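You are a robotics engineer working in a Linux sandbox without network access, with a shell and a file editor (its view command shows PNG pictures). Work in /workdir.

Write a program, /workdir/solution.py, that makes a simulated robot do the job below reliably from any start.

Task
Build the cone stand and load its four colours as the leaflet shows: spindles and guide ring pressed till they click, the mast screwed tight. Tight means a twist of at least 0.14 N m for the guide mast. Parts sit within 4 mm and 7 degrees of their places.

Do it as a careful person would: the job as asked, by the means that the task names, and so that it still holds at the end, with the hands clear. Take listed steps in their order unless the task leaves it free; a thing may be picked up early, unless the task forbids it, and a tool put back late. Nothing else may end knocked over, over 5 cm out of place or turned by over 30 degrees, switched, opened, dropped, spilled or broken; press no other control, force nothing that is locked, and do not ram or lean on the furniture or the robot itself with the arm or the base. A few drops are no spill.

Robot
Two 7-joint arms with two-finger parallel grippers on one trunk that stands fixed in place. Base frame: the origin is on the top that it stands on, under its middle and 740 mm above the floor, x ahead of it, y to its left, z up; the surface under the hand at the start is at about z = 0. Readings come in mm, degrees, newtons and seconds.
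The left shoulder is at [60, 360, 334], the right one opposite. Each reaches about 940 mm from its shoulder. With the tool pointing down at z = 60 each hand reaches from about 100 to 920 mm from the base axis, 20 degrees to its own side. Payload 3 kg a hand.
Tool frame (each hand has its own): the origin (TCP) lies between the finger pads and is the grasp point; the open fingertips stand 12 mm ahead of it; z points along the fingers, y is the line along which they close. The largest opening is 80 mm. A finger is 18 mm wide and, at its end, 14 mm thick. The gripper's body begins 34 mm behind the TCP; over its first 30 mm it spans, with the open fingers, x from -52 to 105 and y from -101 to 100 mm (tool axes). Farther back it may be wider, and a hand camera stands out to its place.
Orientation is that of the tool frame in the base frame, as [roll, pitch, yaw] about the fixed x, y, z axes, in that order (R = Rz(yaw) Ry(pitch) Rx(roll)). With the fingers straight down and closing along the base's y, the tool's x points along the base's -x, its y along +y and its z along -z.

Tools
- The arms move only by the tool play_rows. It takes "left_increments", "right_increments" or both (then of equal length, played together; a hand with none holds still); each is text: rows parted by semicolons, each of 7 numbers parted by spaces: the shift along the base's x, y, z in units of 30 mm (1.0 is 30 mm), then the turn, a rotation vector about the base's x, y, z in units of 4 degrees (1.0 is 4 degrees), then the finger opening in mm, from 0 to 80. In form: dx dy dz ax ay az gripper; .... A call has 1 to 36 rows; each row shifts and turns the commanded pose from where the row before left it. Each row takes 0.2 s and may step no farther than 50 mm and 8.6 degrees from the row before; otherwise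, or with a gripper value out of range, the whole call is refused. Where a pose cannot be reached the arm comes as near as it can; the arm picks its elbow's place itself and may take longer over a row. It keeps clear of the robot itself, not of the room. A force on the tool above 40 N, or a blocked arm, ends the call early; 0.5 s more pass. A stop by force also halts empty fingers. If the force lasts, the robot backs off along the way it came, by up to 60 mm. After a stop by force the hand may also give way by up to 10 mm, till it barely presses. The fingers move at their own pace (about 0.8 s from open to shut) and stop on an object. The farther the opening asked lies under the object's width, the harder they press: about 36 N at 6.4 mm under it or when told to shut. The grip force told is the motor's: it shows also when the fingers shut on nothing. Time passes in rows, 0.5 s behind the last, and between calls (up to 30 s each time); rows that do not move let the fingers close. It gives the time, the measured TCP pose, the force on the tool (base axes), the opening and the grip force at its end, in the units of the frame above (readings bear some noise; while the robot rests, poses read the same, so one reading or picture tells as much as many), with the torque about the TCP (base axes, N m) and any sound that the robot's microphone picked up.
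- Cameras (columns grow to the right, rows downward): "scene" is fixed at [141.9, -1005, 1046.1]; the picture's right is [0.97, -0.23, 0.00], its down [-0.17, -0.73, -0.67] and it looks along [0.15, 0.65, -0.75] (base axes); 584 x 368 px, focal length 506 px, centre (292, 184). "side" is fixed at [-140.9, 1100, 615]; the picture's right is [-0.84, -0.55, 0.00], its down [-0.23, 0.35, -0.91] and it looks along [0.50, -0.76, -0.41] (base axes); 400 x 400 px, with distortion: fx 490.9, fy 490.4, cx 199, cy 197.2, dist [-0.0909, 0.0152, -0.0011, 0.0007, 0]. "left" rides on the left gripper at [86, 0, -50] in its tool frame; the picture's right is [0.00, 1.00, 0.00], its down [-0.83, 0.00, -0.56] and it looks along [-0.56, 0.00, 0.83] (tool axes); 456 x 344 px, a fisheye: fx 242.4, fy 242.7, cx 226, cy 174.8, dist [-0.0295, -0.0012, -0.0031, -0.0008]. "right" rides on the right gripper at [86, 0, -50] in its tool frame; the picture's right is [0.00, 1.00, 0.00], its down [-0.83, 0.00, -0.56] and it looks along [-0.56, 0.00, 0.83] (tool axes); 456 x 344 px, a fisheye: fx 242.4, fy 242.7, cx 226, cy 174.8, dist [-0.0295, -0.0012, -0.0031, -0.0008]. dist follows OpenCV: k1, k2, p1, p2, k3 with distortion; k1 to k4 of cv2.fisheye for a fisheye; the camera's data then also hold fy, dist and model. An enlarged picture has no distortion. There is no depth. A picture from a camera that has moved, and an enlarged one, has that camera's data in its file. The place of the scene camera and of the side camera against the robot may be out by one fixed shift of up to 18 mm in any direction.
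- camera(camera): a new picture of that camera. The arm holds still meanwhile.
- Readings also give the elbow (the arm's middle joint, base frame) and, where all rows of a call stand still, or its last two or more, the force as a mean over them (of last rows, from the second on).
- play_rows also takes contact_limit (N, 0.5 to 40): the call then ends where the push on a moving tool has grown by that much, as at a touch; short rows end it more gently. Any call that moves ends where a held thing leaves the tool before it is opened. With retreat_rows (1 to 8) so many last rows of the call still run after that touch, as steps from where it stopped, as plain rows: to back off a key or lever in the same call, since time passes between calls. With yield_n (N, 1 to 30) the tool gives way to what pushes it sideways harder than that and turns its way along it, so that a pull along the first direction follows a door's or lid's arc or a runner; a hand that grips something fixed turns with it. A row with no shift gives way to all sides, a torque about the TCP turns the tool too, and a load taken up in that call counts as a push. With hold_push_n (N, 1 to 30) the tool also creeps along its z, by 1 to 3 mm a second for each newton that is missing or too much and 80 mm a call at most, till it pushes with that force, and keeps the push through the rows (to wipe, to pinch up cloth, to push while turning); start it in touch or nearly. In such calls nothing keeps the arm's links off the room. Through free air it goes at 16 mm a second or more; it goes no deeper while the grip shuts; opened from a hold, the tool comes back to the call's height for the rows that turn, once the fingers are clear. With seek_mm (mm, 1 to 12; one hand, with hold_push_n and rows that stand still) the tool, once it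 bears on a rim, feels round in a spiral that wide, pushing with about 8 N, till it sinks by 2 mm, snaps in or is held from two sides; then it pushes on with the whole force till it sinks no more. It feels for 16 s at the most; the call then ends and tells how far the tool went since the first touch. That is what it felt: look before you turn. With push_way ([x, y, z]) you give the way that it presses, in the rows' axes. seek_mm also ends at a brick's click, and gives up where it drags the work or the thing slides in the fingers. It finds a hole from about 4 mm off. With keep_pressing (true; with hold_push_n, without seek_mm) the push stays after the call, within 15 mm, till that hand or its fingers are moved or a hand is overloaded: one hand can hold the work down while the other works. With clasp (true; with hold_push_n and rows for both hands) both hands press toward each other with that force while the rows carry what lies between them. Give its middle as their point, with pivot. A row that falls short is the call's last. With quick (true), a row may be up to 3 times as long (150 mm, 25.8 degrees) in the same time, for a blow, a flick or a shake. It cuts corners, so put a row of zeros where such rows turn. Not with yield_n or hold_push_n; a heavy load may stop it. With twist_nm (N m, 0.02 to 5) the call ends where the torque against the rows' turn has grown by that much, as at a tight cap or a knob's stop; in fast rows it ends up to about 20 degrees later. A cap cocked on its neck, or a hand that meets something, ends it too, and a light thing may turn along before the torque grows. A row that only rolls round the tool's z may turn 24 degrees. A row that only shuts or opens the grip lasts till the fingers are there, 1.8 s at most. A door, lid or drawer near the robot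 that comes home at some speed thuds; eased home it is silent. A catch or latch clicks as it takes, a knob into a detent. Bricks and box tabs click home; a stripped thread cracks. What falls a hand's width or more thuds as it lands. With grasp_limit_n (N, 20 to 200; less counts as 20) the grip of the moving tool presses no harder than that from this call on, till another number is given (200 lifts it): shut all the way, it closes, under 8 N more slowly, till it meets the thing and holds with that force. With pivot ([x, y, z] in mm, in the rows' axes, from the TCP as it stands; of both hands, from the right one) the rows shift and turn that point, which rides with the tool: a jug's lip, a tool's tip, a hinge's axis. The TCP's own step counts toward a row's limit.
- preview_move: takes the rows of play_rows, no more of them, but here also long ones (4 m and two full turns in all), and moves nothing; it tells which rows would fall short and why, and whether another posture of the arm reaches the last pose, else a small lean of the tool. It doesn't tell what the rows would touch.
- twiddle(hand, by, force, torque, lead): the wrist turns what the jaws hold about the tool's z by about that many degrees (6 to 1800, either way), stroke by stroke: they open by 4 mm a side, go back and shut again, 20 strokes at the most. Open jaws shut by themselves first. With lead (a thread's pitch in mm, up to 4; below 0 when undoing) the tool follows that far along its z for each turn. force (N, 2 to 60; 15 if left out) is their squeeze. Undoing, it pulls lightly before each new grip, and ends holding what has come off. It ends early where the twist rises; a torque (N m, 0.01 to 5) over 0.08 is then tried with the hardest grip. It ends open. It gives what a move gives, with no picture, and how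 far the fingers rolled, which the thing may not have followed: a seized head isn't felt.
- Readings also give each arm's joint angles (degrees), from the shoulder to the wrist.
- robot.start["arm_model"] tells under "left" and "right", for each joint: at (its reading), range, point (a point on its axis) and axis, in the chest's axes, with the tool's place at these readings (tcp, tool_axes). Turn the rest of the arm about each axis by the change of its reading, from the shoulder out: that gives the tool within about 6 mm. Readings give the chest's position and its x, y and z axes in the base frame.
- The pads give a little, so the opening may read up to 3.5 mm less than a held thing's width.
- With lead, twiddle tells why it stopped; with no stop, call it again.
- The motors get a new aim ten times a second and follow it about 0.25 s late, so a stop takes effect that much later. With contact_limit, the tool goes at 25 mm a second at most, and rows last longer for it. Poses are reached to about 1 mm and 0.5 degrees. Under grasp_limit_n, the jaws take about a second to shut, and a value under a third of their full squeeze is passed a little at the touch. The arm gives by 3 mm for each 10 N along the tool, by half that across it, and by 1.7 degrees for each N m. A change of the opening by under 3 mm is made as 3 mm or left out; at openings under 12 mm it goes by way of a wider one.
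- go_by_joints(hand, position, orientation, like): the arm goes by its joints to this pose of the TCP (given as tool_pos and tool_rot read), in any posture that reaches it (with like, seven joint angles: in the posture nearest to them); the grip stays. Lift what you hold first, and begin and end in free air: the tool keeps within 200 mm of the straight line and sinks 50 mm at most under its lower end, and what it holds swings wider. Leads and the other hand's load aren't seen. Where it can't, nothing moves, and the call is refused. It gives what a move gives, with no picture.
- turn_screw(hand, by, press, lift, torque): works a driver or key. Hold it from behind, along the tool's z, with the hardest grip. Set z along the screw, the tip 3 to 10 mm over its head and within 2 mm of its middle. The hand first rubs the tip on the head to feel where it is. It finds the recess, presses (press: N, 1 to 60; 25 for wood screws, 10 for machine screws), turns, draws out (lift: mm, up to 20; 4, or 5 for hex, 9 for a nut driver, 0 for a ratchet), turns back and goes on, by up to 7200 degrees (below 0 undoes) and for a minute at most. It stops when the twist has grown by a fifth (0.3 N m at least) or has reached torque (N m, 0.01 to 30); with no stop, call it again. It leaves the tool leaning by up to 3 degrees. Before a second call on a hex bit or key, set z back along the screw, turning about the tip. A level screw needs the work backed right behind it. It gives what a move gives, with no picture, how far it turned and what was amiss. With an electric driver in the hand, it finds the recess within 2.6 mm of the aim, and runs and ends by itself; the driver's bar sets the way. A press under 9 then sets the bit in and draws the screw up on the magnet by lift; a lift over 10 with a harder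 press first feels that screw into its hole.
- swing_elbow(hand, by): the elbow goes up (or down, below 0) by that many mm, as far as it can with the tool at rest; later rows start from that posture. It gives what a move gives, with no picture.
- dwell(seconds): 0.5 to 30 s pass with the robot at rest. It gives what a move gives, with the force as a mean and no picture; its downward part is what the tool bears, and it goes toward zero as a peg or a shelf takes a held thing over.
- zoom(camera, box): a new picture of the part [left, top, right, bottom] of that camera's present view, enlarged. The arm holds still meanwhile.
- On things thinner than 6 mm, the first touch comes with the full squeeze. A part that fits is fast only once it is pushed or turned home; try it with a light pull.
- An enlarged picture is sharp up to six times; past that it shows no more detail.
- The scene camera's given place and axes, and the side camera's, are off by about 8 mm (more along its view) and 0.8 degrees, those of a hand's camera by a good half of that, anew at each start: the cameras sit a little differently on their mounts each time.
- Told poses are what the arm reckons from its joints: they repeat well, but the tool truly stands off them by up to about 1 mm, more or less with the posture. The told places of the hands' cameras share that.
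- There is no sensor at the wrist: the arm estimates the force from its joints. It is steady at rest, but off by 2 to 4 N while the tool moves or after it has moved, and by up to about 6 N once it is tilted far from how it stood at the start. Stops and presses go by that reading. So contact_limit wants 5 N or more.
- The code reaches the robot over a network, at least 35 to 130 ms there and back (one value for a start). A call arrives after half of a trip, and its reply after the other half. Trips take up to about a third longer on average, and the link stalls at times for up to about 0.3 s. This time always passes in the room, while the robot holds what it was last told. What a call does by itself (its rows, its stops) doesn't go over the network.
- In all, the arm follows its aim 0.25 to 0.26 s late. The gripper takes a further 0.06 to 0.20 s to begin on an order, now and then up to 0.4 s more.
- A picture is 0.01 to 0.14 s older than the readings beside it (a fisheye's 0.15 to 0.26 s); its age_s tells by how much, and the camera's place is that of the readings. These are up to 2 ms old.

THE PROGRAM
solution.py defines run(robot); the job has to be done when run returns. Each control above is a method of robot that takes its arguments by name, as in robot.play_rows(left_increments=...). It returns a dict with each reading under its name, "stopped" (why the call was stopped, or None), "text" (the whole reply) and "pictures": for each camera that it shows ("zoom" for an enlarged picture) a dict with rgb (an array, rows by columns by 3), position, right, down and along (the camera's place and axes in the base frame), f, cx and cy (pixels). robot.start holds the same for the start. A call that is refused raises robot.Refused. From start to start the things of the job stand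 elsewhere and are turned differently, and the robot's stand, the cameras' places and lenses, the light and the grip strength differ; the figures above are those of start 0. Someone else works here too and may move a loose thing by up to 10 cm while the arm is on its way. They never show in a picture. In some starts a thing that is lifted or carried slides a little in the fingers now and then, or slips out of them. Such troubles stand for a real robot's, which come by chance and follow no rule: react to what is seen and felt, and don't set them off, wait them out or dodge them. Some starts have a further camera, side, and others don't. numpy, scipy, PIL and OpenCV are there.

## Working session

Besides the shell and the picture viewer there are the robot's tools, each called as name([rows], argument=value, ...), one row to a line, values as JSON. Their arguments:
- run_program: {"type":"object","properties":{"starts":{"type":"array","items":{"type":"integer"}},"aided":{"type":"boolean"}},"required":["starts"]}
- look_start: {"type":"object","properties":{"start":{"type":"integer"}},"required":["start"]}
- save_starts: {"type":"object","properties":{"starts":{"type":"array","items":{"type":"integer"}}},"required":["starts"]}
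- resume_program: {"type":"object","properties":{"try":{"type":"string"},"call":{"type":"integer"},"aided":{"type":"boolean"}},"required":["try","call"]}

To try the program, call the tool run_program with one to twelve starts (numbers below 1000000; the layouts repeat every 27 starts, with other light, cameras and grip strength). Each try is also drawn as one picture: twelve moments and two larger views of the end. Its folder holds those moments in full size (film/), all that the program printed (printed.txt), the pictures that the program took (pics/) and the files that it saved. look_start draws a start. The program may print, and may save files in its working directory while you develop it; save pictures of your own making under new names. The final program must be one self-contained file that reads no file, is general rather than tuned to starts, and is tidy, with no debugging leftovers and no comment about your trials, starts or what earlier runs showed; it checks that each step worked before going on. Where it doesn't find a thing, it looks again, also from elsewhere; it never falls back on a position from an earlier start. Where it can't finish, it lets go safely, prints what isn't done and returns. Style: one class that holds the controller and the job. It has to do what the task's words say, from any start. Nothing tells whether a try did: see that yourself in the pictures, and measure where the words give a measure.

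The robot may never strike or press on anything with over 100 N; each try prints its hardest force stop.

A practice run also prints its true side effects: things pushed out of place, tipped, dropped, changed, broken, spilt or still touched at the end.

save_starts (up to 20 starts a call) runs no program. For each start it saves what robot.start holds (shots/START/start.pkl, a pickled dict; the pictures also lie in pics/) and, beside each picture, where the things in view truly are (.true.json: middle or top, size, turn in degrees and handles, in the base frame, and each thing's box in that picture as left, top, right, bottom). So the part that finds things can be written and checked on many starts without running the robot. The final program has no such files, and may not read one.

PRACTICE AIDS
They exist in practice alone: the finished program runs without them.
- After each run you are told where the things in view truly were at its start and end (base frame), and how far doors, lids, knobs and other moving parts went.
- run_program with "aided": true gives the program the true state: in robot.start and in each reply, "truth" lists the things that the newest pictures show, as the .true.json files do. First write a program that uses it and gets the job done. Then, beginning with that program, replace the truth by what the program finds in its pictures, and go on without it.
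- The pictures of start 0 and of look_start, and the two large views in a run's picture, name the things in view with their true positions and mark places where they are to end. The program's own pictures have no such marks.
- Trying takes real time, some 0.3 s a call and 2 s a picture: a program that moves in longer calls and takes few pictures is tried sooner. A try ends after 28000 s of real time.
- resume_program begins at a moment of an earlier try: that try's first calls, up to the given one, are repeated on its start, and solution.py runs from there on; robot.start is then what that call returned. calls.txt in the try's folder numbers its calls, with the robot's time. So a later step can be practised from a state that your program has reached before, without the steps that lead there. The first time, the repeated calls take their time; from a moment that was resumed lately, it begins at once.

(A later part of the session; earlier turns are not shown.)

```bash
cd /workdir; cat src/50_plan.py
```

```text
    # ------------------------------------------------------------------ choosing grips and placings

    def grip_pose(self, thing, grip):
        """The pose of a grip (heading, lean, height along the part, opening)."""
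        pose = np.array([0, 0, 0, grip.heading, grip.lean], float)
        pose[:3] = thing.foot + grip.along * thing.axis - self.axes(pose) @ PINCH
        return self.off_ground(pose, grip.opening)

    def fingertips(self, pose, opening):
        corners = [[x, side * y, 12] for x in (-9, 9) for side in (-1, 1) for y in (0, opening / 2, opening / 2 + 14)]
        return pose[:3] + corners @ self.axes(pose).T

    def off_ground(self, pose, opening):
        """The pose, raised till the fingertips are clear of the table and the slabs."""
        tips = self.fingertips(pose, opening)
        return self.raised(pose, max(0, self.ground(tips) + 2.2 - tips[:, 2].min()))

    def hover_height(self, thing, pose):
        """The height over a grip from which the part is looked at."""
        spheres = self.placed(thing.kind, thing.foot, thing.axis)
        return max((spheres[:, 2] + spheres[:, 3]).max() + 38, 120, pose[2] + 50)

    def way_out(self, hand, thing, pose):
        """The change of pose for each mm that a hand rises from a grip: straight up, but away from its arm's base."""
        outward = (pose[:3] - self.arms[hand].foot)[:2]
        cramped = thing.place is None and np.linalg.norm(outward) < 200
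        return np.array([*(0.6 * cramped * self.unit(outward)), 1, 0, 0])

    def holding(self, thing, along, place, axes):
        """How a part lies in the tool frame once the fingers have centred it."""
        axis = self.unit(thing.axis @ axes * [1, 0, 1])
        foot = (thing.foot + along * thing.axis - place) @ axes * [1, 0, 1] - along * axis
        return SimpleNamespace(thing=thing, foot=foot, axis=axis, spoke=thing.spoke @ axes)

    @staticmethod
    def carried(held, place, axes):
        """The foot and axis of a held part in the base frame."""
        return place + axes @ held.foot, axes @ held.axis

    @staticmethod
    def lean_for(held, place):
        """The hand's lean at which a held part has the tilt that a place asks for."""
        slant = np.degrees(np.arctan2(held.axis[0], -held.axis[2]))
        return slant - np.sign(slant) * place.tilt

    def held_pose(self, held, place, heading, foot):
        """The pose that brings a held part's foot to a point; the ring's spokes go square to the plate."""
        pose = np.array([0, 0, 0, heading, self.lean_for(held, place)])
        if held.thing.kind == "ring":
            pose[3] += self.wrap(self.slabs["plate"][2] - self.bearing(self.axes(pose) @ held.spoke), 45)
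        pose[:3] = foot - self.axes(pose) @ held.foot
        return pose

    def place_poses(self, held, place, heading):
        """The pose over a place and the one at which the part is let go."""
        last = self.held_pose(held, place, heading, self.at(place, place.home))
        over = self.raised(last, place.entry - place.home + 32)
        if held.thing.kind == "pad" and place is held.thing.goal:
            last[2] = PAD_RELEASE
        return over, self.off_ground(last, PARTS[held.thing.kind]["opening"])

    def suits(self, held, place):
        """Whether a part can be put in a place as it lies in the fingers."""
        only_stood_up = not place.tilt and (place is not held.thing.goal or held.thing.kind in PIN_IN_BLOCK)
        return abs(self.lean_for(held, place)) <= (65 if only_stood_up else 45)

    def finishes(self, held):
        """Whether a part can also be made fast as it lies in the fingers. The mast is turned about the tool's axis."""
        lean = abs(self.lean_for(held, held.thing.goal))
        if held.thing.kind == "mast":
            return lean <= 3 and abs(held.foot[0]) < 8 and 140 < held.foot[2] < 169
        return lean <= 45

    def free_spots(self, hand, thing, near, room):
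        """Points of the table with this much room round them, in easy reach of a hand, the best first."""
        spheres, spots = np.vstack([self.slab_spheres(), self.standing([thing])]), []
        for point in itertools.product(range(240, 541, 50), range(-575, 576, 50)):
            gap = (np.linalg.norm(spheres[:, :2] - point, axis=1) - spheres[:, 3]).min()
            if gap > room and 330 < self.apart(point, self.arms[hand].foot) < 620 and self.apart(point, near) > 50:
                spots.append((max(0, room + 70 - gap) + 0.1 * self.apart(point, near), point))
        return [np.array([*point, 0.0]) for _, point in sorted(spots)]

    def lying_places(self, hand, held, near, spheres):
        """Places to lay a part, each with a heading, from which it can be taken at the slant that stands it up."""
        part = PARTS[held.thing.kind]
        (height, tilt), half = part["lying"], part["outline"][-1][1] / 2
        for spot in self.free_spots(hand, held.thing, near, half + 20):
            for heading in range(0, 360, 60):
                outward = -self.yawed(heading)[:, 0]
                again = np.array([*(spot + (part["grips"][0] - half) * outward)[:2], height + 12, heading, 42.0])
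                if self.cost(hand, held.thing, self.raised(again, 100), again, spheres, part["opening"])[0] < 15:
                    place = self.new_place("table", (spot - half * outward)[:2], height + 60, height, tilt)
                    yield place, [heading + 180 * (held.axis[0] > 0)]

    def destinations(self, hand, held, near, spheres):
        """Groups of places, each with the hand's headings: the part's seat, places to stand it, places to lay it."""
        thing = held.thing
        yield [(thing.goal, self.slabs["plate"][2] + np.arange(0, 360, 45 if thing.kind == "ring" else 15))]
        if thing.kind in PIN_IN_BLOCK:
            yield [(self.slot(thing.kind, hole), self.slabs["block"][2] + np.arange(0, 360, 30))
                   for hole in self.empty_holes("block")]
        else:
            yield [(self.new_place("table", spot[:2], 45, 0), np.arange(0, 360, 30))
                   for spot in self.free_spots(hand, thing, near, 105 if thing.kind == "ring" else 65)[:4]]
        if PARTS[thing.kind]["lying"]:
            yield itertools.islice(self.lying_places(hand, held, near, spheres), 8)

    def cost(self, hand, thing, over, last, spheres, opening):
        """What speaks against going straight down from one pose to another, and the joint angles at the first."""
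        poses = self.between(hand, over, last, (1, 0.75, 0.4, 0), False)
        gap, below = self.sweep(hand, poses[:1], None, spheres, opening)
        if gap > 1:
            more, angles = self.sweep(hand, poses[1:], below, spheres, opening)
            gap = min(gap, more)
        if gap <= 1:
            return np.inf, None
        column = self.arms[self.other(hand)].foot
        crowding = max(0, 280 - self.apart(last, column)) * (1.0 if abs(last[1]) > abs(column[1]) else 0.4)
        repeats = sum(12 + 25 * (abs(self.wrap(last[3] - old[3])) < 25) for used, old in thing.tried
                      if used == hand and self.apart(last, old) < 40)
        strain = max(self.strain(hand, below), self.strain(hand, angles))
        return 2 * max(0, 15 - gap) + strain + max(0, abs(last[4]) - 45) + crowding + repeats, angles

    def placings(self, hand, held, near, spheres):
        """The ways (cost, place, heading, pose over the place) to put a held part down, the best first."""
        for rank, group in enumerate(self.destinations(hand, held, near, spheres)):
            ways, detours = [], rank or not self.finishes(held)
            for place, headings in group:
                for heading in headings if self.suits(held, place) else ():
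                    over, last = self.place_poses(held, place, heading)
                    cost = self.cost(hand, held.thing, over, last, spheres, PARTS[held.thing.kind]["opening"])[0]
                    if cost < np.inf:
                        ways.append((DETOUR * detours + cost, place, heading, over))
            yield from sorted(ways, key=lambda way: way[0])[:6]

    def ways_to_grip(self, thing):
        """The headings, heights along a part and openings that may do for it, each with what speaks against it."""
        part, tilt = PARTS[thing.kind], self.tilt(thing.axis)
        first = self.bearing(thing.axis) if tilt else 0 if thing.place is None else self.slabs[thing.place.slab][2]
        for turn in range(0, 360, 15):
            skew = np.sin(np.radians(tilt)) * abs(self.wrap(turn, 180))
            for rank, along in enumerate(part["grips"] if tilt else part["grips"][:1]) if skew < 46 else ():
                yield first + turn, along, part["opening"] + 10 * (skew > 31), skew + 10 * rank
                if skew < 16 and thing.place is None:
                    yield first + turn, along, 2 * self.radius(thing.kind, along) + 9, skew + 10 * rank + 15

    def grips(self, hand, thing, lean, spheres):
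        """The grips with which a hand at this lean can close on a part and has room to square it, the best first."""
        own, found = self.placed(thing.kind, thing.foot, thing.axis), []
        near = spheres[np.linalg.norm(spheres[:, :3] - thing.foot, axis=1) < 330]
        for heading, along, opening, dislike in self.ways_to_grip(thing):
            grip = SimpleNamespace(hand=hand, heading=heading, lean=lean, along=along, opening=min(opening, 80))
            pose = self.grip_pose(thing, grip)
            grip.way = self.way_out(hand, thing, pose)
            if ((thing.foot + along * thing.axis)[2] < self.fingertips(pose, 0)[:, 2].min() + 2
                    or any(self.hand_gap(pose + up * grip.way, own, grip.opening) < 1 for up in (0, 15, 35))
                    or self.hand_gap(pose, near, grip.opening) < 1):
                continue
            grip.over = pose + (self.hover_height(thing, pose) - pose[2]) * grip.way
            grip.held = self.holding(thing, along, pose[:3], self.axes(pose))
            turned = self.placed(thing.kind, *self.carried(grip.held, pose[:3], self.axes(pose)))
            if min(self.gap(turned, near), self.gap((turned + own) / 2, near)) < min(0, self.gap(own, near)) - 3:
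                continue
            if lean > 40 and self.solve(hand, grip.over) is None:
                grip.over, dislike = pose + 50 * grip.way, dislike + 10
            cost, grip.angles = self.cost(hand, thing, grip.over, pose, spheres, grip.opening)
            grip.cost = cost + dislike
            found.append(grip)
        return sorted((grip for grip in found if grip.cost < np.inf), key=lambda grip: grip.cost)

    def scene_for(self, hand, thing):
        """What a hand that goes for a part must keep off, once the other arm is parked."""
        return self.surroundings(hand, [thing], self.parked_angles(self.other(hand), thing.foot))

    def choose_grip(self, thing):
        """The grip with which a part can best be taken up and brought to its seat or nearer to that; else None."""
        upright, least, best, placings = self.tilt(thing.axis) == 0, np.inf, None, {}
        scenes = {hand: self.scene_for(hand, thing) for hand in HANDS}
        starts = [((0.4 * abs(lean) + 0.01 * lean ** 2 if upright else 0.1 * (42 - lean)) + 4 * (lean < 0)
                   + 6 * (self.arms[hand].facing is not None), hand, lean)
                  for hand in HANDS for lean in (0, 12, 22, 32, 42, -12, -22)]
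        for prior, hand, lean in sorted(starts):
            for grip in self.grips(hand, thing, lean, scenes[hand])[:4 if upright else 10] if prior < least else ():
                key = (hand, grip.along, round(self.lean_for(grip.held, thing.goal) / 5))
                if prior + grip.cost < least and key not in placings:
                    placings[key] = list(itertools.islice(self.placings(hand, grip.held, thing.foot, scenes[hand]), 2))
                for cost, _, _, target in placings.get(key, ()):
                    if prior + grip.cost + cost < least and all(
                            self.route(hand, grip.over, grip.angles, goal, scenes[hand], load)[0] is not None
                            for goal, load in ((self.home(hand), None), (target, self.load(grip.held)))):
                        least, best = prior + grip.cost + cost, grip
        return best

    def push_ways(self, thing):
        """The ways to push a fallen part: any if it is flat, else along its length or a slab's edge that guides it."""
        if not PARTS[thing.kind]["lying"]:
            return range(0, 360, 30)
        own = self.bearing(thing.axis)
        guides = [self.wrap(self.slabs[name][2] - own, 90) for name in SLABS]
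        return [own + turn + back for turn in (0, *guides) for back in (0, 180) if abs(turn) < 25]

    def freeing_shifts(self, thing):
        """The shifts that are open to a fallen part and end where it can be gripped."""
        own, moved = self.placed(thing.kind, thing.foot, thing.axis), copy.copy(thing)
        others = np.vstack([self.slab_spheres(), self.standing([thing])])
        scenes = {hand: self.scene_for(hand, thing) for hand in HANDS}
        for way in self.push_ways(thing):
            reachable = 0
            for shift in np.outer(range(10, 240, 10), self.yawed(way)[:, 0]):
                if self.gap(own + [*shift, 0], others) < min(0, self.gap(own, others)) - 3:
                    break
                moved.foot = thing.foot + shift
                reachable += any(self.grips(hand, moved, lean, scenes[hand]) for lean in (42, 22, 0) for hand in HANDS)
                if reachable == 2:
                    yield shift
                    break

    def push_points(self, thing, way):
        """Where the fingertips may take on a part: low behind it, or else bearing on its top."""
        own = self.placed(thing.kind, thing.foot, thing.axis)
        rear = min(own, key=lambda sphere: sphere[:3] @ way - sphere[3])
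        behind = (rear[:3] - (rear[3] + 24) * way) * [1, 1, 0] + (self.ground(rear[None, :3]) + 3.5) * UP
        return [behind], own[::2, :3] + (own[::2, 3:] - 4) * UP

    def push_poses(self, thing, points, stroke):
        """The hands and poses that put the fingertips at one of these points and have room all through a stroke."""
        steps, aside = np.linspace(0, np.r_[stroke, 0, 0], 9), np.cross(self.unit(stroke), UP)
        turns = sorted(range(0, 360, 15), key=lambda turn: abs(self.wrap(turn, 90)))
        for lean, hand in itertools.product((0, 12, -12, 24, -24, 36, -36, 50), HANDS):
            spheres = self.scene_for(hand, thing)
            near = spheres[np.linalg.norm(spheres[:, :3] - thing.foot, axis=1) < 330 + np.linalg.norm(stroke)]
            for turn, offset, point in itertools.product(turns, (0, 4, -4, 8, -8), points):
                pose = np.array([0, 0, 0, self.bearing(stroke) + turn, lean], float)
                pose[:3] = point + offset * aside - self.axes(pose) @ [-9 * np.sign(lean), 0, 12]
                if (all(self.hand_gap(one, near, PUSH_OPENING) > 1
                        and self.ground(self.fingertips(one, PUSH_OPENING)) < point[2] for one in pose + steps)
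                        and self.cost(hand, thing, self.raised(pose, 110), pose, spheres, PUSH_OPENING)[0] < np.inf
                        and self.sweep(hand, pose + steps, None, spheres, PUSH_OPENING)[0] > 1):
                    yield hand, pose

    def choose_push(self, thing):
        """The hand, its pose and its stroke that bring a fallen part all or some of the way to a grip; else None."""
        shifts = sorted(self.freeing_shifts(thing), key=np.linalg.norm)
        strokes = shifts + [45 * self.unit(shift) for shift in shifts if np.linalg.norm(shift) > 45]
        for side, stroke in itertools.product((0, 1), strokes):
            for hand, pose in self.push_poses(thing, self.push_points(thing, self.unit(stroke))[side], stroke):
                return hand, pose, stroke
        return None

    def choose_placing(self, hand, to_seat=True):
        """The place, the heading and the pose over it for the part that a hand holds."""
        held, pose, spheres = self.arms[hand].held, self.pose(hand), self.surroundings(hand)
        for _, place, heading, over in self.placings(hand, held, pose, spheres):
            if ((to_seat or place is not held.thing.goal)
                    and self.route(hand, pose, self.joints(hand), over, spheres, self.load(held))[0] is not None):
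                return place, heading, over
        raise self.Trouble("there is nowhere to put the %s" % held.thing.name)
```

```bash
cd /workdir; cat dev/sv.py; cat dev/hooks.py; cat dev/lg.sh; python - <<'E'
from PIL import Image, ImageDraw
import json
ns=['294_left','295_zoom','302_zoom','309_left','332_left','386_left','402_left','418_left','435_left','451_left','472_left','492_left','532_left','533_zoom']
W,H=320,242
im=Image.new('RGB',(W*5,H*3))
for i,n in enumerate(ns):
    a=Image.open(f'runs/036_start132/pics/{n}.png').convert('RGB'); a.thumbnail((W,H)); ImageDraw.Draw(a).text((3,3),n,fill='red'); im.paste(a,(i%5*W,i//5*H))
im.save('/tmp/a.png')
E
```

```text
# usage: sv.py run n1 n2 ... : montage of views, with the believed places of things drawn
import sys; sys.path.insert(0,'/workdir/dev')
from off import *
ims=[]; d=None
for a in sys.argv[1:]:
    if 'start' in a: d=loadrun(a); continue
    e=min(d['views'],key=lambda e:abs(e['n']-int(a))); c,v=restore(d,e)
    ed=[np.zeros((0,6))]+[c.circle(t.foot,8,12) for t in c.things if t.foot is not None]
    im=draw(c,v,np.vstack(ed),520/v.lens['rgb'].shape[1]); cv2.putText(im,'%d %s'%(e['n'],e['tag']),(5,15),0,0.5,(0,0,255),1); ims.append(im)
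grid(ims,min(3,len(ims)),'/tmp/a.png')


# ======== development hooks ========
import pickle as _pk, traceback as _tb, time as _time, copy as _copy
np.set_printoptions(precision=1, suppress=True, linewidth=200)
_CALLS = []; _LOG = []; _VIEWS = []; _N = [0]; _FITS = []
def _log(*a):
    _LOG.append('%3d ' % _N[0] + ' '.join(str(x) for x in a))
_call = ConeStand.call
def _call2(self, name, **k):
    _N[0] += 1
    r = _call(self, name, **k)
    t = r['text']
    extra = [l for l in t.split('\n') if any(w in l for w in ('heard', 'stopped', 'out of reach', 'went since', 'rolled', 'fall'))]
    h = k.get('hand') or ('left' if 'left_increments' in k else 'right')
    S = self.state
    _CALLS.append("%d %s %s t=%.1f %s F%s w%.1f g%.1f %s" % (_N[0], name, h, S["t"], np.array(S[h + "_tool_pos"]), S[h + "_contact_force"], S[h + "_width"], S[h + "_grasp_force"], {a: b for a, b in k.items() if "incr" not in a and a not in ("hand", "like")}))
    if extra or name == 'twiddle':
        _log('  !', name, h, 't=%.0f' % r['t'], np.array(r[h + '_tool_pos']), 'F', r[h + '_contact_force'], 'T', r[h + '_wrist_torque'], 'w', r[h + '_width'], r[h + '_grasp_force'], ' | '.join(extra)[:330])
    return r
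ConeStand.call = _call2
_look = ConeStand.look
def _look2(self, hand, point=None, radius=None):
    v = _look(self, hand, point, radius)
    held = self.arms[hand].held
    _VIEWS.append(dict(n=_N[0], hand=hand, pic=v.lens, tool=v.tool, width=v.opening, truth=self.state.get('truth'), tag=_tb.extract_stack()[-2].name,
                       joints={h: self.joints(h) for h in HANDS}, facing={h: self.arms[h].facing for h in HANDS},
                       snap=_copy.deepcopy(dict(things=self.things, slabs=self.slabs, held=held,
                                               err=self.arms[hand].camera_error, white=self.arms[hand].white, exposure=self.arms[hand].exposure))))
    return v
ConeStand.look = _look2
_TN = {'mast': 'guide mast', 'spindle': 'cone spindle', 'pad': 'felt pad', 'cone': 'embroidery cone', 'ring': 'guide ring'}
def _true(self, thing, foot, axis):
    T = [t for t in (self.state.get('truth') or []) if _TN[thing.kind] in t['name']]
    if not T or foot is None: return ''
    mid = self.middle(thing.kind, foot, axis)
    t = min(T, key=lambda t: np.linalg.norm(mid - t['centre']))
    return 'true-est %s tilt %s/%.0f' % (t['centre'] - mid, t['tilt'], self.tilt(axis))
def _wrap(name, after=None):
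    f = getattr(ConeStand, name)
    def g(self, *a, **k):
        try:
            r = f(self, *a, **k)
        except (ConeStand.Trouble, ConeStand.Stuck) as e:
            if not getattr(e, 'seen', 0): e.seen = 1; _log('TROUBLE', name, e, '' if not _FITS else 'fit %.2f' % _FITS[-1][2])
            raise
        if after: after(self, r, *a, **k)
        return r
    setattr(ConeStand, name, g)
_wrap('fit_part', lambda s, r, *a, **k: _FITS.append(r))
_wrap('survey', lambda s, r: _log('survey', s.slabs['plate'], s.slabs['block'], s.slabs['sheet'], s.colour_plan, [t.name for t in s.things if t.foot is None]))
_wrap('calibrate', lambda s, r, h: _log('cal', h, s.arms[h].camera_error, s.slabs['plate']))
_wrap('choose_grip', lambda s, r, t: _log('NO GRIP', t.name, t.foot) if r is None else _log('GRIP', t.name, t.foot, '' if t.axis[2] == 1 else np.round(t.axis, 2).tolist(), r.hand, '%.0f %.0f %.0f c%.0f' % (r.heading, r.lean, r.along, r.cost), 't=%.0f' % s.state['t']))
_wrap('choose_placing', lambda s, r, *a, **k: _log('  to', r[0].slab, np.array(r[0].point), r[0].tilt, r[2][3:]))
_wrap('look_closely', lambda s, r, h, t: _log('  close', t.foot, '%.2f' % _FITS[-1][2], _true(s, t, t.foot, t.axis)))
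_wrap('grasp', lambda s, r, t, *a, **k: _log('  picked', s.state[r.hand + '_width'], s.state[r.hand + '_grasp_force']))
_wrap('press_home', lambda s, r, h, *a, **k: _log('  pressed', s.held_foot(h)))
_wrap('touch_off', lambda s, r, h, *a, **k: _log('  touched off', s.arms[h].held.foot))
_wrap('set_down', lambda s, r, h, *a, **k: _log('  set down', s.held_foot(h)))
_wrap('sight_pin', lambda s, r, h, p: _log('  pin hole', r - s.at(p, p.entry), 'tip %.2f' % _FITS[-1][2], s.arms[h].held.foot))
def _gl(s, r, h, goal, *a, **k):
    d = s.pose(h) - goal; d[3] = s.wrap(d[3])
    if np.abs(d).max() > 2 and not r['stopped']: _log('  off pose', h, d, s.state[h + '_contact_force'], s.joints(h))
_wrap('glide', _gl)
_wrap('review', lambda s, r: _log('review', s.slabs['block'], s.things[0].foot))
_wrap('choose_push', lambda s, r, t: _log('  PUSH', t.name, s.middle(t.kind, t.foot, t.axis), r))
_wrap('push_free')
_wrap('advance'); _wrap('lose'); _wrap('present'); _wrap('persist')
_wrap('search', lambda s, r, t: _log('  FOUND', t.name, 'mid', s.middle(t.kind, t.foot, t.axis), np.round(t.axis, 2).tolist(), t.place and t.place.slab, '%.2f' % _FITS[-1][2], _true(s, t, t.foot, t.axis)))
_wrap('move_slab', lambda s, r, n, p: _log('  slab', n, p) if s.colour_plan else None)
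_wrap('find_standing', lambda s, r, v, ts: _log('  refound', r, [(t.name[0], t.foot) for t in ts]) if ts and s.things[0].goal else None)
def _nh(s, r, h):
    held = s.arms[h].held
    _log('  hold', held.thing.kind, held.foot, '%.1f' % np.degrees(np.arctan2(held.axis[0], -held.axis[2])), '%.2f' % _FITS[-1][2], _true(s, held.thing, *s.carried(held, *s.measured(h))), 'w', s.state[h + '_width'], s.state[h + '_grasp_force'])
_wrap('check_hold', _nh)
_wrap('check_seat', lambda s, r, h, t: _log('  seat fit', _FITS[-1][0] - t.foot, '%.2f' % _FITS[-1][2], _true(s, t, t.foot, t.axis)))
def run(robot):
    c = ConeStand(robot); t0 = _time.process_time(); t1 = _time.time()
    try:
        c.run()
    except Exception:
        _log(_tb.format_exc()); print(_tb.format_exc()[-200:])
    _log('cpu', _time.process_time() - t0, 'real', _time.time() - t1, 't', c.state['t'])
    open('log.txt', 'w').write('\n'.join(_LOG) + '\n')
    open("all.txt", "w").write("\n".join(_CALLS))
    _pk.dump(dict(views=_VIEWS, start={k: v for k, v in robot.start.items()}), open('data.pkl', 'wb'))
# usage: lg.sh run from to
awk -v a=${2:-0} -v b=${3:-9999} '$1+0>=a && $1+0<=b && $1 ~ /^[0-9]+$/' /workdir/runs/$1*/log.txt | grep -v "  slab " | sed -e 's/; the commanded pose.*//' -e 's/play_rows //' -e 's/stopped in row [0-9]* ([a-z]* hand)://' -e 's/the force on the tool changed by as much as was asked/TOUCH/' -e 's/  */ /g' | cut -c1-${W:-210}
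```

View /tmp/a.png

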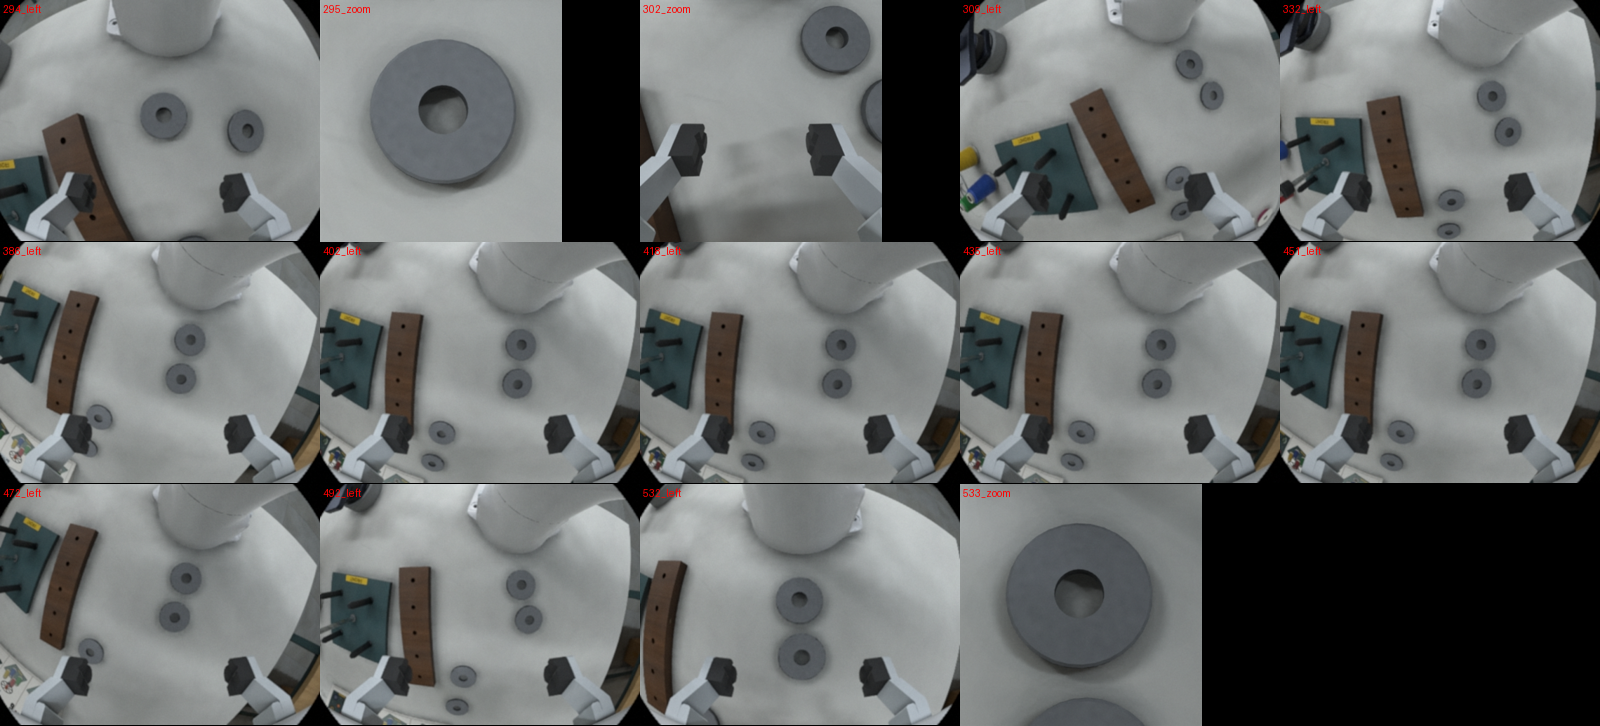

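```bash
cd /workdir; cat dev/mk.sh; sh dev/mk.sh; cat src/20_move.py
```

```text
cd /workdir; cat src/*.py dev/hooks.py > solution.py; python -m py_compile solution.py && echo built
built
    # ------------------------------------------------------------------ motion

    @staticmethod
    def other(hand):
        return HANDS[1 - HANDS.index(hand)]

    def between(self, hand, start, end, shares, swing):
        """Poses on a straight leg, or on a swing round the arm's own axis that the wrist can follow."""
        shares = np.asarray(shares, float)[:, None]
        if not swing:
            return start + shares * np.r_[end[:3] - start[:3], self.wrap(end[3] - start[3]), end[4] - start[4]]
        arm = self.arms[hand]
        first, last = (np.array([self.apart(p, arm.foot), self.bearing(p[:3] - arm.foot), p[2],
                                 self.wrist_roll(hand, p), p[4]]) for p in (start, end))
        reach, bearing, height, roll, lean = (first + shares * (last - first)).T
        outward = np.c_[np.cos(np.radians(bearing)), np.sin(np.radians(bearing))]
        return np.c_[arm.foot[:2] + reach[:, None] * outward, height, bearing + 180 - arm.side * roll, lean]

    def steps_needed(self, hand, start, end, swing, shift, turn):
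        change = np.diff(self.between(hand, start, end, np.linspace(0, 1, 9), swing), axis=0)
        return 8 * max(np.linalg.norm(change[:, :3], axis=1).max() / shift,
                       np.linalg.norm(change[:, 3:], axis=1).max() / turn)

    def rows(self, hand, rows, **options):
        """Plays rows of (shift, rotation vector), minding the commanded pose."""
        arm = self.arms[hand]
        text = ";".join(" ".join("%.5f" % value for value in (*(shift / 30), *(turn / 4), arm.opening))
                        for shift, turn in rows)
        reply = self.call("play_rows", **{hand + "_increments": text}, **options)
        place, axes = arm.aim
        for shift, turn in rows:
            place, axes = place + shift, Rotation.from_rotvec(turn, degrees=True).as_matrix() @ axes
        now = self.measured(hand)
        followed = np.linalg.norm(now[0] - place) < 2 and np.abs(now[1] - axes).max() < 0.03
        arm.aim = (place, axes) if followed and not reply["stopped"] and "hold_push_n" not in options else now
        if self.warned_of_loss(reply):
            self.check_grip(hand)
        return reply

    @staticmethod
    def warned_of_loss(reply):
        return "left the tool" in (reply["stopped"] or "")

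    def rest(self, hand, count=1, **options):
        return self.rows(hand, [(np.zeros(3), np.zeros(3))] * count, **options)

    def set_opening(self, hand, opening):
        self.arms[hand].opening = float(np.clip(opening, 0, 80))
        self.rest(hand, 2)

    def leg(self, hand, goal, swing=False, speed=40.0):
        """A move through free air, which has to get there."""
        if not self.glide(hand, goal, swing, speed)["stopped"] and not self.arrived(hand, goal):
            if np.linalg.norm(self.pose(hand)[:3] - goal[:3]) < 15:
                self.glide(hand, goal)
        if not self.arrived(hand, goal):
            raise self.Trouble("the %s hand did not get to its pose" % hand)

    def glide(self, hand, goal, swing=False, speed=40.0, **options):
        """One eased move toward a pose."""
        arm, start = self.arms[hand], self.pose(hand)
        start[:3] = arm.aim[0]
        needed = self.steps_needed(hand, start, goal, swing, speed, 7.0)
        count = int(np.ceil(needed)) + 1
        if count > 2 and "contact_limit" not in options:
            pace = np.minimum(np.minimum(np.arange(1, count + 2), np.arange(count + 1, 0, -1)) / 2.5, 1)
        else:
            pace = np.ones(count)
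        poses = self.between(hand, start, goal, np.cumsum(pace) / pace.sum(), swing)
        skew = Rotation.from_matrix(arm.aim[1] @ self.axes(start).T).as_rotvec()
        place, axes = arm.aim
        rows = []
        for number, pose in enumerate(poses, 1):
            turned = Rotation.from_rotvec(skew * (1 - number / len(poses))).as_matrix() @ self.axes(pose)
            rows.append((pose[:3] - place, Rotation.from_matrix(turned @ axes.T).as_rotvec(degrees=True)))
            place, axes = pose[:3], turned
        for first in range(0, len(rows), MAX_ROWS):
            reply = self.rows(hand, rows[first:first + MAX_ROWS], **options)
            if reply["stopped"]:
                break
        if self.warned_of_loss(reply) and not self.arrived(hand, goal):
            return self.glide(hand, goal, swing, speed, **options)
        return reply

    def arrived(self, hand, goal):
        place, axes = self.measured(hand)
        return np.linalg.norm(place - goal[:3]) < 4 and np.abs(axes - self.axes(goal)).max() < 0.05

    def stand_off(self, hand, pose, height):
        """The pose at this height, drawn away from the other arm's column and eased till it is well in reach."""
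        arm, result = self.arms[hand], self.raised(pose, height - pose[2])
        outward, from_other = ((pose[:3] - self.arms[one].foot)[:2] for one in (hand, self.other(hand)))
        if height > pose[2] + 60:
            result[4] = np.clip(pose[4], -25, 22)
            away = self.unit(self.unit(from_other) - self.unit(outward))
            result[:2] += max(0, 290 - np.linalg.norm(from_other)) * away
        for _ in range(8 * (height > pose[2] + 30)):
            angles, wrist = self.solve(hand, result), result[:3] - 215 * self.axes(result)[:, 2]
            if (angles is not None and 42 < angles[3] < 168 and self.joint_room(hand, angles).min() > 4
                    and wrist[0] < SHELF[0] - 160):
                break
            result[:2] += np.clip(430 - self.apart(result, arm.foot), -20, 20) * self.unit(outward)
            result[4] *= 0.85
        return result

    def route(self, hand, start, angles, goal, spheres, load=None):
        """The lowest clear way: its legs (pose, swing) and the joint angles at its end.

        It passes over the height of the cones, which may have been moved, unless it leads from slab to slab.
        """
        arm, lowest = self.arms[hand], CARRY_FLOOR + 90
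        if load is not None:
            hang = max((load[:, 3] - load[:, :3] @ self.axes(pose)[2]).max() for pose in (start, goal))
            lowest = hang + (SLAB_FLOOR if self.slab_tops(np.array([start[:3], goal[:3]])).all() else CARRY_FLOOR)
        if self.apart(goal, start) < 15 and abs(self.wrap(goal[3] - start[3])) < 20:
            gap, end = self.sweep(hand, self.between(hand, start, goal, np.linspace(0.25, 1, 4), False), angles,
                                  spheres, arm.opening, load)
            if gap > 2:
                return [(goal, False)], end
        best = None
        for height in np.arange(max(lowest, min(start[2], goal[2])), 470, 30.0):
            if height < max(start[2], goal[2]) - 100:
                continue
            over_start = self.stand_off(hand, start, max(height, start[2]))
            over_goal = self.stand_off(hand, goal, max(height, goal[2]))
            legs = [(over_start, False), (over_goal, True), (goal, False)]
            if np.any(over_goal[[0, 1, 4]] != goal[[0, 1, 4]]):
                legs.insert(2, (self.raised(goal, 30), False))
            if np.any(over_start[[0, 1, 4]] != start[[0, 1, 4]]):
                legs.insert(0, (self.raised(start, 30), False))
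            here, end, slack, used = start, angles, np.inf, []
            for pose, swing in legs:
                needed = self.steps_needed(hand, here, pose, swing, 22.0, 10.0)
                if needed > 0.05:
                    shares = np.linspace(0, 1, int(needed) + 2)[1:]
                    gap, end = self.sweep(hand, self.between(hand, here, pose, shares, swing), end, spheres,
                                          arm.opening, load)
                    slack = min(slack, gap - 12 if swing else gap - 1)
                    used.append((pose, swing))
                    if end is None:
                        break
                here = pose
            if slack > 0:
                return used, end
            if slack > -6 and (best is None or slack > best[0]):
                best = (slack, used, end)
        return best[1:] if best else (None, None)

    def travel(self, hand, goal):
        """Takes a hand, and what it holds, to a pose by a clear way."""
        arm = self.arms[hand]
        self.unpark(hand)
        load = self.load(arm.held)
        spheres = self.surroundings(hand)
        legs, _ = self.route(hand, self.pose(hand), self.joints(hand), goal, spheres, load)
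        if legs is None and load is None:
            self.withdraw(hand)
            legs, _ = self.route(hand, self.pose(hand), self.joints(hand), goal, spheres)
        if legs is None:
            raise self.Trouble("there is no clear way for the %s hand" % hand)
        for pose, swing in legs:
            self.leg(hand, pose, swing, 42.0 if load is None else 30.0)
            if swing and load is None:
                self.straighten(hand)

    def load(self, held):
        """The spheres of what a hand holds, in its tool frame, with room for it to slide."""
        if held is None:
            return None
        return np.vstack([self.placed(held.thing.kind, held.foot - slide * held.axis, held.axis)
                          for slide in (0, SLIDE_ROOM)])

    def by_joints(self, hand, angles, place, axes):
        self.call("go_by_joints", hand=hand, position=[float(v) for v in place], like=[float(v) for v in angles],
                  orientation=Rotation.from_matrix(axes).as_euler("xyz", degrees=True).tolist())
        self.arms[hand].aim = self.measured(hand)

    def straighten(self, hand):
        """Brings an elbow that has wandered sideways back up, in free air."""
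        pose = self.raised(self.pose(hand), 15)
        angles = self.solve(hand, pose)
        if angles is None or np.abs(angles - self.joints(hand)).max() < 20:
            return
        arm = self.arms[hand]
        if self.clearance(hand, angles, pose, self.surroundings(hand), arm.opening, self.load(arm.held)) > 15:
            with contextlib.suppress(self.Trouble):
                self.by_joints(hand, angles, pose[:3], self.axes(pose))

    def home(self, hand, bearing=0.0):
        """A pose high over the table, in easy reach, at this bearing outward from the arm's axis."""
        arm = self.arms[hand]
        direction = -arm.side * bearing
        return np.array([*(arm.foot + self.yawed(direction) @ [460, 0, 370]), direction + 180, 0.0])

    def withdraw(self, hand):
        """Lifts the hand out of where it is and takes it home."""
        pose, home = self.pose(hand), self.home(hand)
        if pose[2] < 300:
            self.glide(hand, self.raised(pose, 30), contact_limit=15)
            self.glide(hand, self.stand_off(hand, pose, 300.0))
        self.straighten(hand)
        stopped = self.glide(hand, home, swing=True)["stopped"]
        if not stopped and not self.arrived(hand, home) and self.pose(hand)[2] > 240:
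            self.by_joints(hand, self.solve(hand, home), home[:3], self.axes(home))
        self.straighten(hand)

    def parked_angles(self, hand, point):
        """The idle posture: hand swung outward, the shoulder's narrow side facing the point."""
        arm = self.arms[hand]
        facing = float(np.clip(arm.side * self.bearing(point - arm.foot), -30, 70))
        if arm.facing is not None and (abs(facing - arm.facing) < 8 or self.apart(point, arm.foot) > 380):
            facing = arm.facing
        return np.array([facing, -12, -75 - facing, 112, 0, 70, 0])

    def park(self, hand, point):
        """Gets an arm out of the way of work at this point."""
        arm = self.arms[hand]
        angles = self.parked_angles(hand, point)
        if arm.facing is None:
            self.travel(hand, self.home(hand, 75))
        if arm.facing != angles[0]:
            self.by_joints(hand, angles, *self.forward(hand, angles)[:2])
            arm.facing = angles[0]

    def unpark(self, hand):
        arm = self.arms[hand]
        if arm.facing is not None:
            pose = self.home(hand, 75)
            self.by_joints(hand, self.solve(hand, pose), pose[:3], self.axes(pose))
            arm.facing = None
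```

run_program(starts=[132,135], aided=true)

```text
start 132: the program ran to its end; ended at 1047 s after 524 calls; force stops 0; side effects: none; picture: runs/037_start132/film.png
truly, at the start (base frame, mm): cone stand base middle [302.0, 32.0, 8.0], turned -94.0 degrees; felt pad middle [206.0, 312.0, 5.0], turned -90.0 degrees; red embroidery cone middle [412.0, -187.0, 50.0], turned -117.0 degrees; felt pad middle [253.0, 412.0, 5.0], turned -110.0 degrees; yellow embroidery cone middle [201.0, -171.0, 50.0], turned -103.0 degrees; felt pad middle [396.0, 299.0, 5.0], turned -106.0 degrees; green embroidery cone middle [310.0, -239.0, 50.0], turned -90.0 degrees; felt pad middle [492.0, 293.0, 5.0], turned -96.0 degrees; blue embroidery cone middle [283.0, -146.0, 50.0], turned -94.0 degrees; cone spindle middle [205.0, 186.0, 52.0], turned -84.0 degrees; cone spindle middle [255.0, 191.0, 52.0], turned -84.0 degrees; cone spindle middle [305.0, 196.0, 52.0], turned -84.0 degrees; cone spindle middle [354.0, 202.0, 52.0], turned -84.0 degrees; guide mast middle [404.0, 207.0, 95.0], turned -84.0 degrees; guide ring middle [270.0, -371.0, 13.0], turned -88.0 degrees; cone stand leaflet middle [663.0, 69.0, 133.0], turned -90.0 degrees
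truly, at the end (base frame, mm): cone stand base middle [301.0, 32.0, 8.0], turned -94.0 degrees; felt pad middle [347.0, -22.0, 20.0], turned -169.0 degrees; red embroidery cone middle [355.0, 77.0, 74.0], turned -90.0 degrees; felt pad middle [355.0, 78.0, 20.0], turned -109.0 degrees; yellow embroidery cone middle [346.0, -22.0, 74.0], turned -77.0 degrees; felt pad middle [255.0, 85.0, 20.0], turned -169.0 degrees; green embroidery cone middle [256.0, 84.0, 74.0], turned 87.0 degrees; felt pad middle [248.0, -14.0, 20.0], turned 66.0 degrees; blue embroidery cone middle [247.0, -13.0, 74.0], turned -128.0 degrees; cone spindle middle [248.0, -14.0, 47.0], turned -125.0 degrees; cone spindle middle [255.0, 86.0, 47.0], turned 40.0 degrees; cone spindle middle [348.0, -21.0, 47.0], turned -94.0 degrees; cone spindle middle [355.0, 78.0, 47.0], turned -49.0 degrees; guide mast middle [301.0, 32.0, 90.0], turned -95.0 degrees; guide ring middle [301.0, 32.0, 178.0], turned -46.0 degrees; hooped cloth middle [685.0, -492.0, 5.0], turned -89.0 degrees
The cone stand is built and loaded.

start 135: the program ran to its end; ended at 1872 s after 646 calls; force stops 0; side effects: none; picture: runs/037_start135/film.png
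truly, at the start (base frame, mm): cone stand base middle [363.0, 11.0, 8.0], turned -85.0 degrees; felt pad middle [164.0, 253.0, 5.0], turned -68.0 degrees; red embroidery cone middle [445.0, -142.0, 50.0], turned -72.0 degrees; felt pad middle [298.0, 392.0, 5.0], turned -55.0 degrees; yellow embroidery cone middle [241.0, -270.0, 50.0], turned -78.0 degrees; felt pad middle [371.0, 291.0, 5.0], turned -83.0 degrees; green embroidery cone middle [464.0, -266.0, 50.0], turned -76.0 degrees; felt pad middle [487.0, 374.0, 5.0], turned -116.0 degrees; blue embroidery cone middle [330.0, -158.0, 50.0], turned -102.0 degrees; cone spindle middle [259.0, 206.0, 52.0], turned -98.0 degrees; cone spindle middle [309.0, 199.0, 52.0], turned -98.0 degrees; cone spindle middle [358.0, 192.0, 52.0], turned -98.0 degrees; cone spindle middle [408.0, 185.0, 52.0], turned -98.0 degrees; guide mast middle [457.0, 178.0, 95.0], turned -98.0 degrees; guide ring middle [271.0, -436.0, 13.0], turned -107.0 degrees; cone stand leaflet middle [636.0, -90.0, 133.0], turned -96.0 degrees
truly, at the end (base frame, mm): cone stand base middle [363.0, 11.0, 8.0], turned -85.0 degrees; felt pad middle [91.0, 239.0, 5.0], turned -67.0 degrees; red embroidery cone middle [445.0, -142.0, 50.0], turned -72.0 degrees; felt pad middle [309.0, 56.0, 20.0], turned 129.0 degrees; yellow embroidery cone middle [241.0, -270.0, 50.0], turned -78.0 degrees; felt pad middle [408.0, 65.0, 20.0], turned -93.0 degrees; green embroidery cone middle [464.0, -266.0, 50.0], turned -76.0 degrees; felt pad middle [418.0, -34.0, 20.0], turned 175.0 degrees; blue embroidery cone middle [330.0, -158.0, 50.0], turned -102.0 degrees; cone spindle middle [318.0, -43.0, 47.0], turned -145.0 degrees; cone spindle middle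 [309.0, 56.0, 47.0], turned 50.0 degrees; cone spindle middle [418.0, -34.0, 47.0], turned -85.0 degrees; cone spindle middle [409.0, 65.0, 47.0], turned -130.0 degrees; guide mast middle [363.0, 11.0, 90.0], turned -100.0 degrees; guide ring middle [271.0, -436.0, 13.0], turned -107.0 degrees; ribbon reel middle [744.0, 380.0, 11.0], turned -80.0 degrees
Trying again: the felt pad slipped out of the left hand
Trying again: no hand could get at the felt pad
Trying again: no hand could get at the felt pad
Trying again: no hand could get at the felt pad
Trying again: no hand could get at the felt pad
Trying again: no hand could get at the felt pad
Trying again: no hand could get at the felt pad
Trying again: no hand could get at the felt pad
Trying again: no hand could get at the felt pad
Trying again: no hand could get at the felt pad
Trying again: no hand could get at the felt pad
Trying again: no hand could get at the felt pad
Stopping: too many attempts at one step
Not done: felt pad, red cone, yellow cone, green cone, blue cone, guide ring
```

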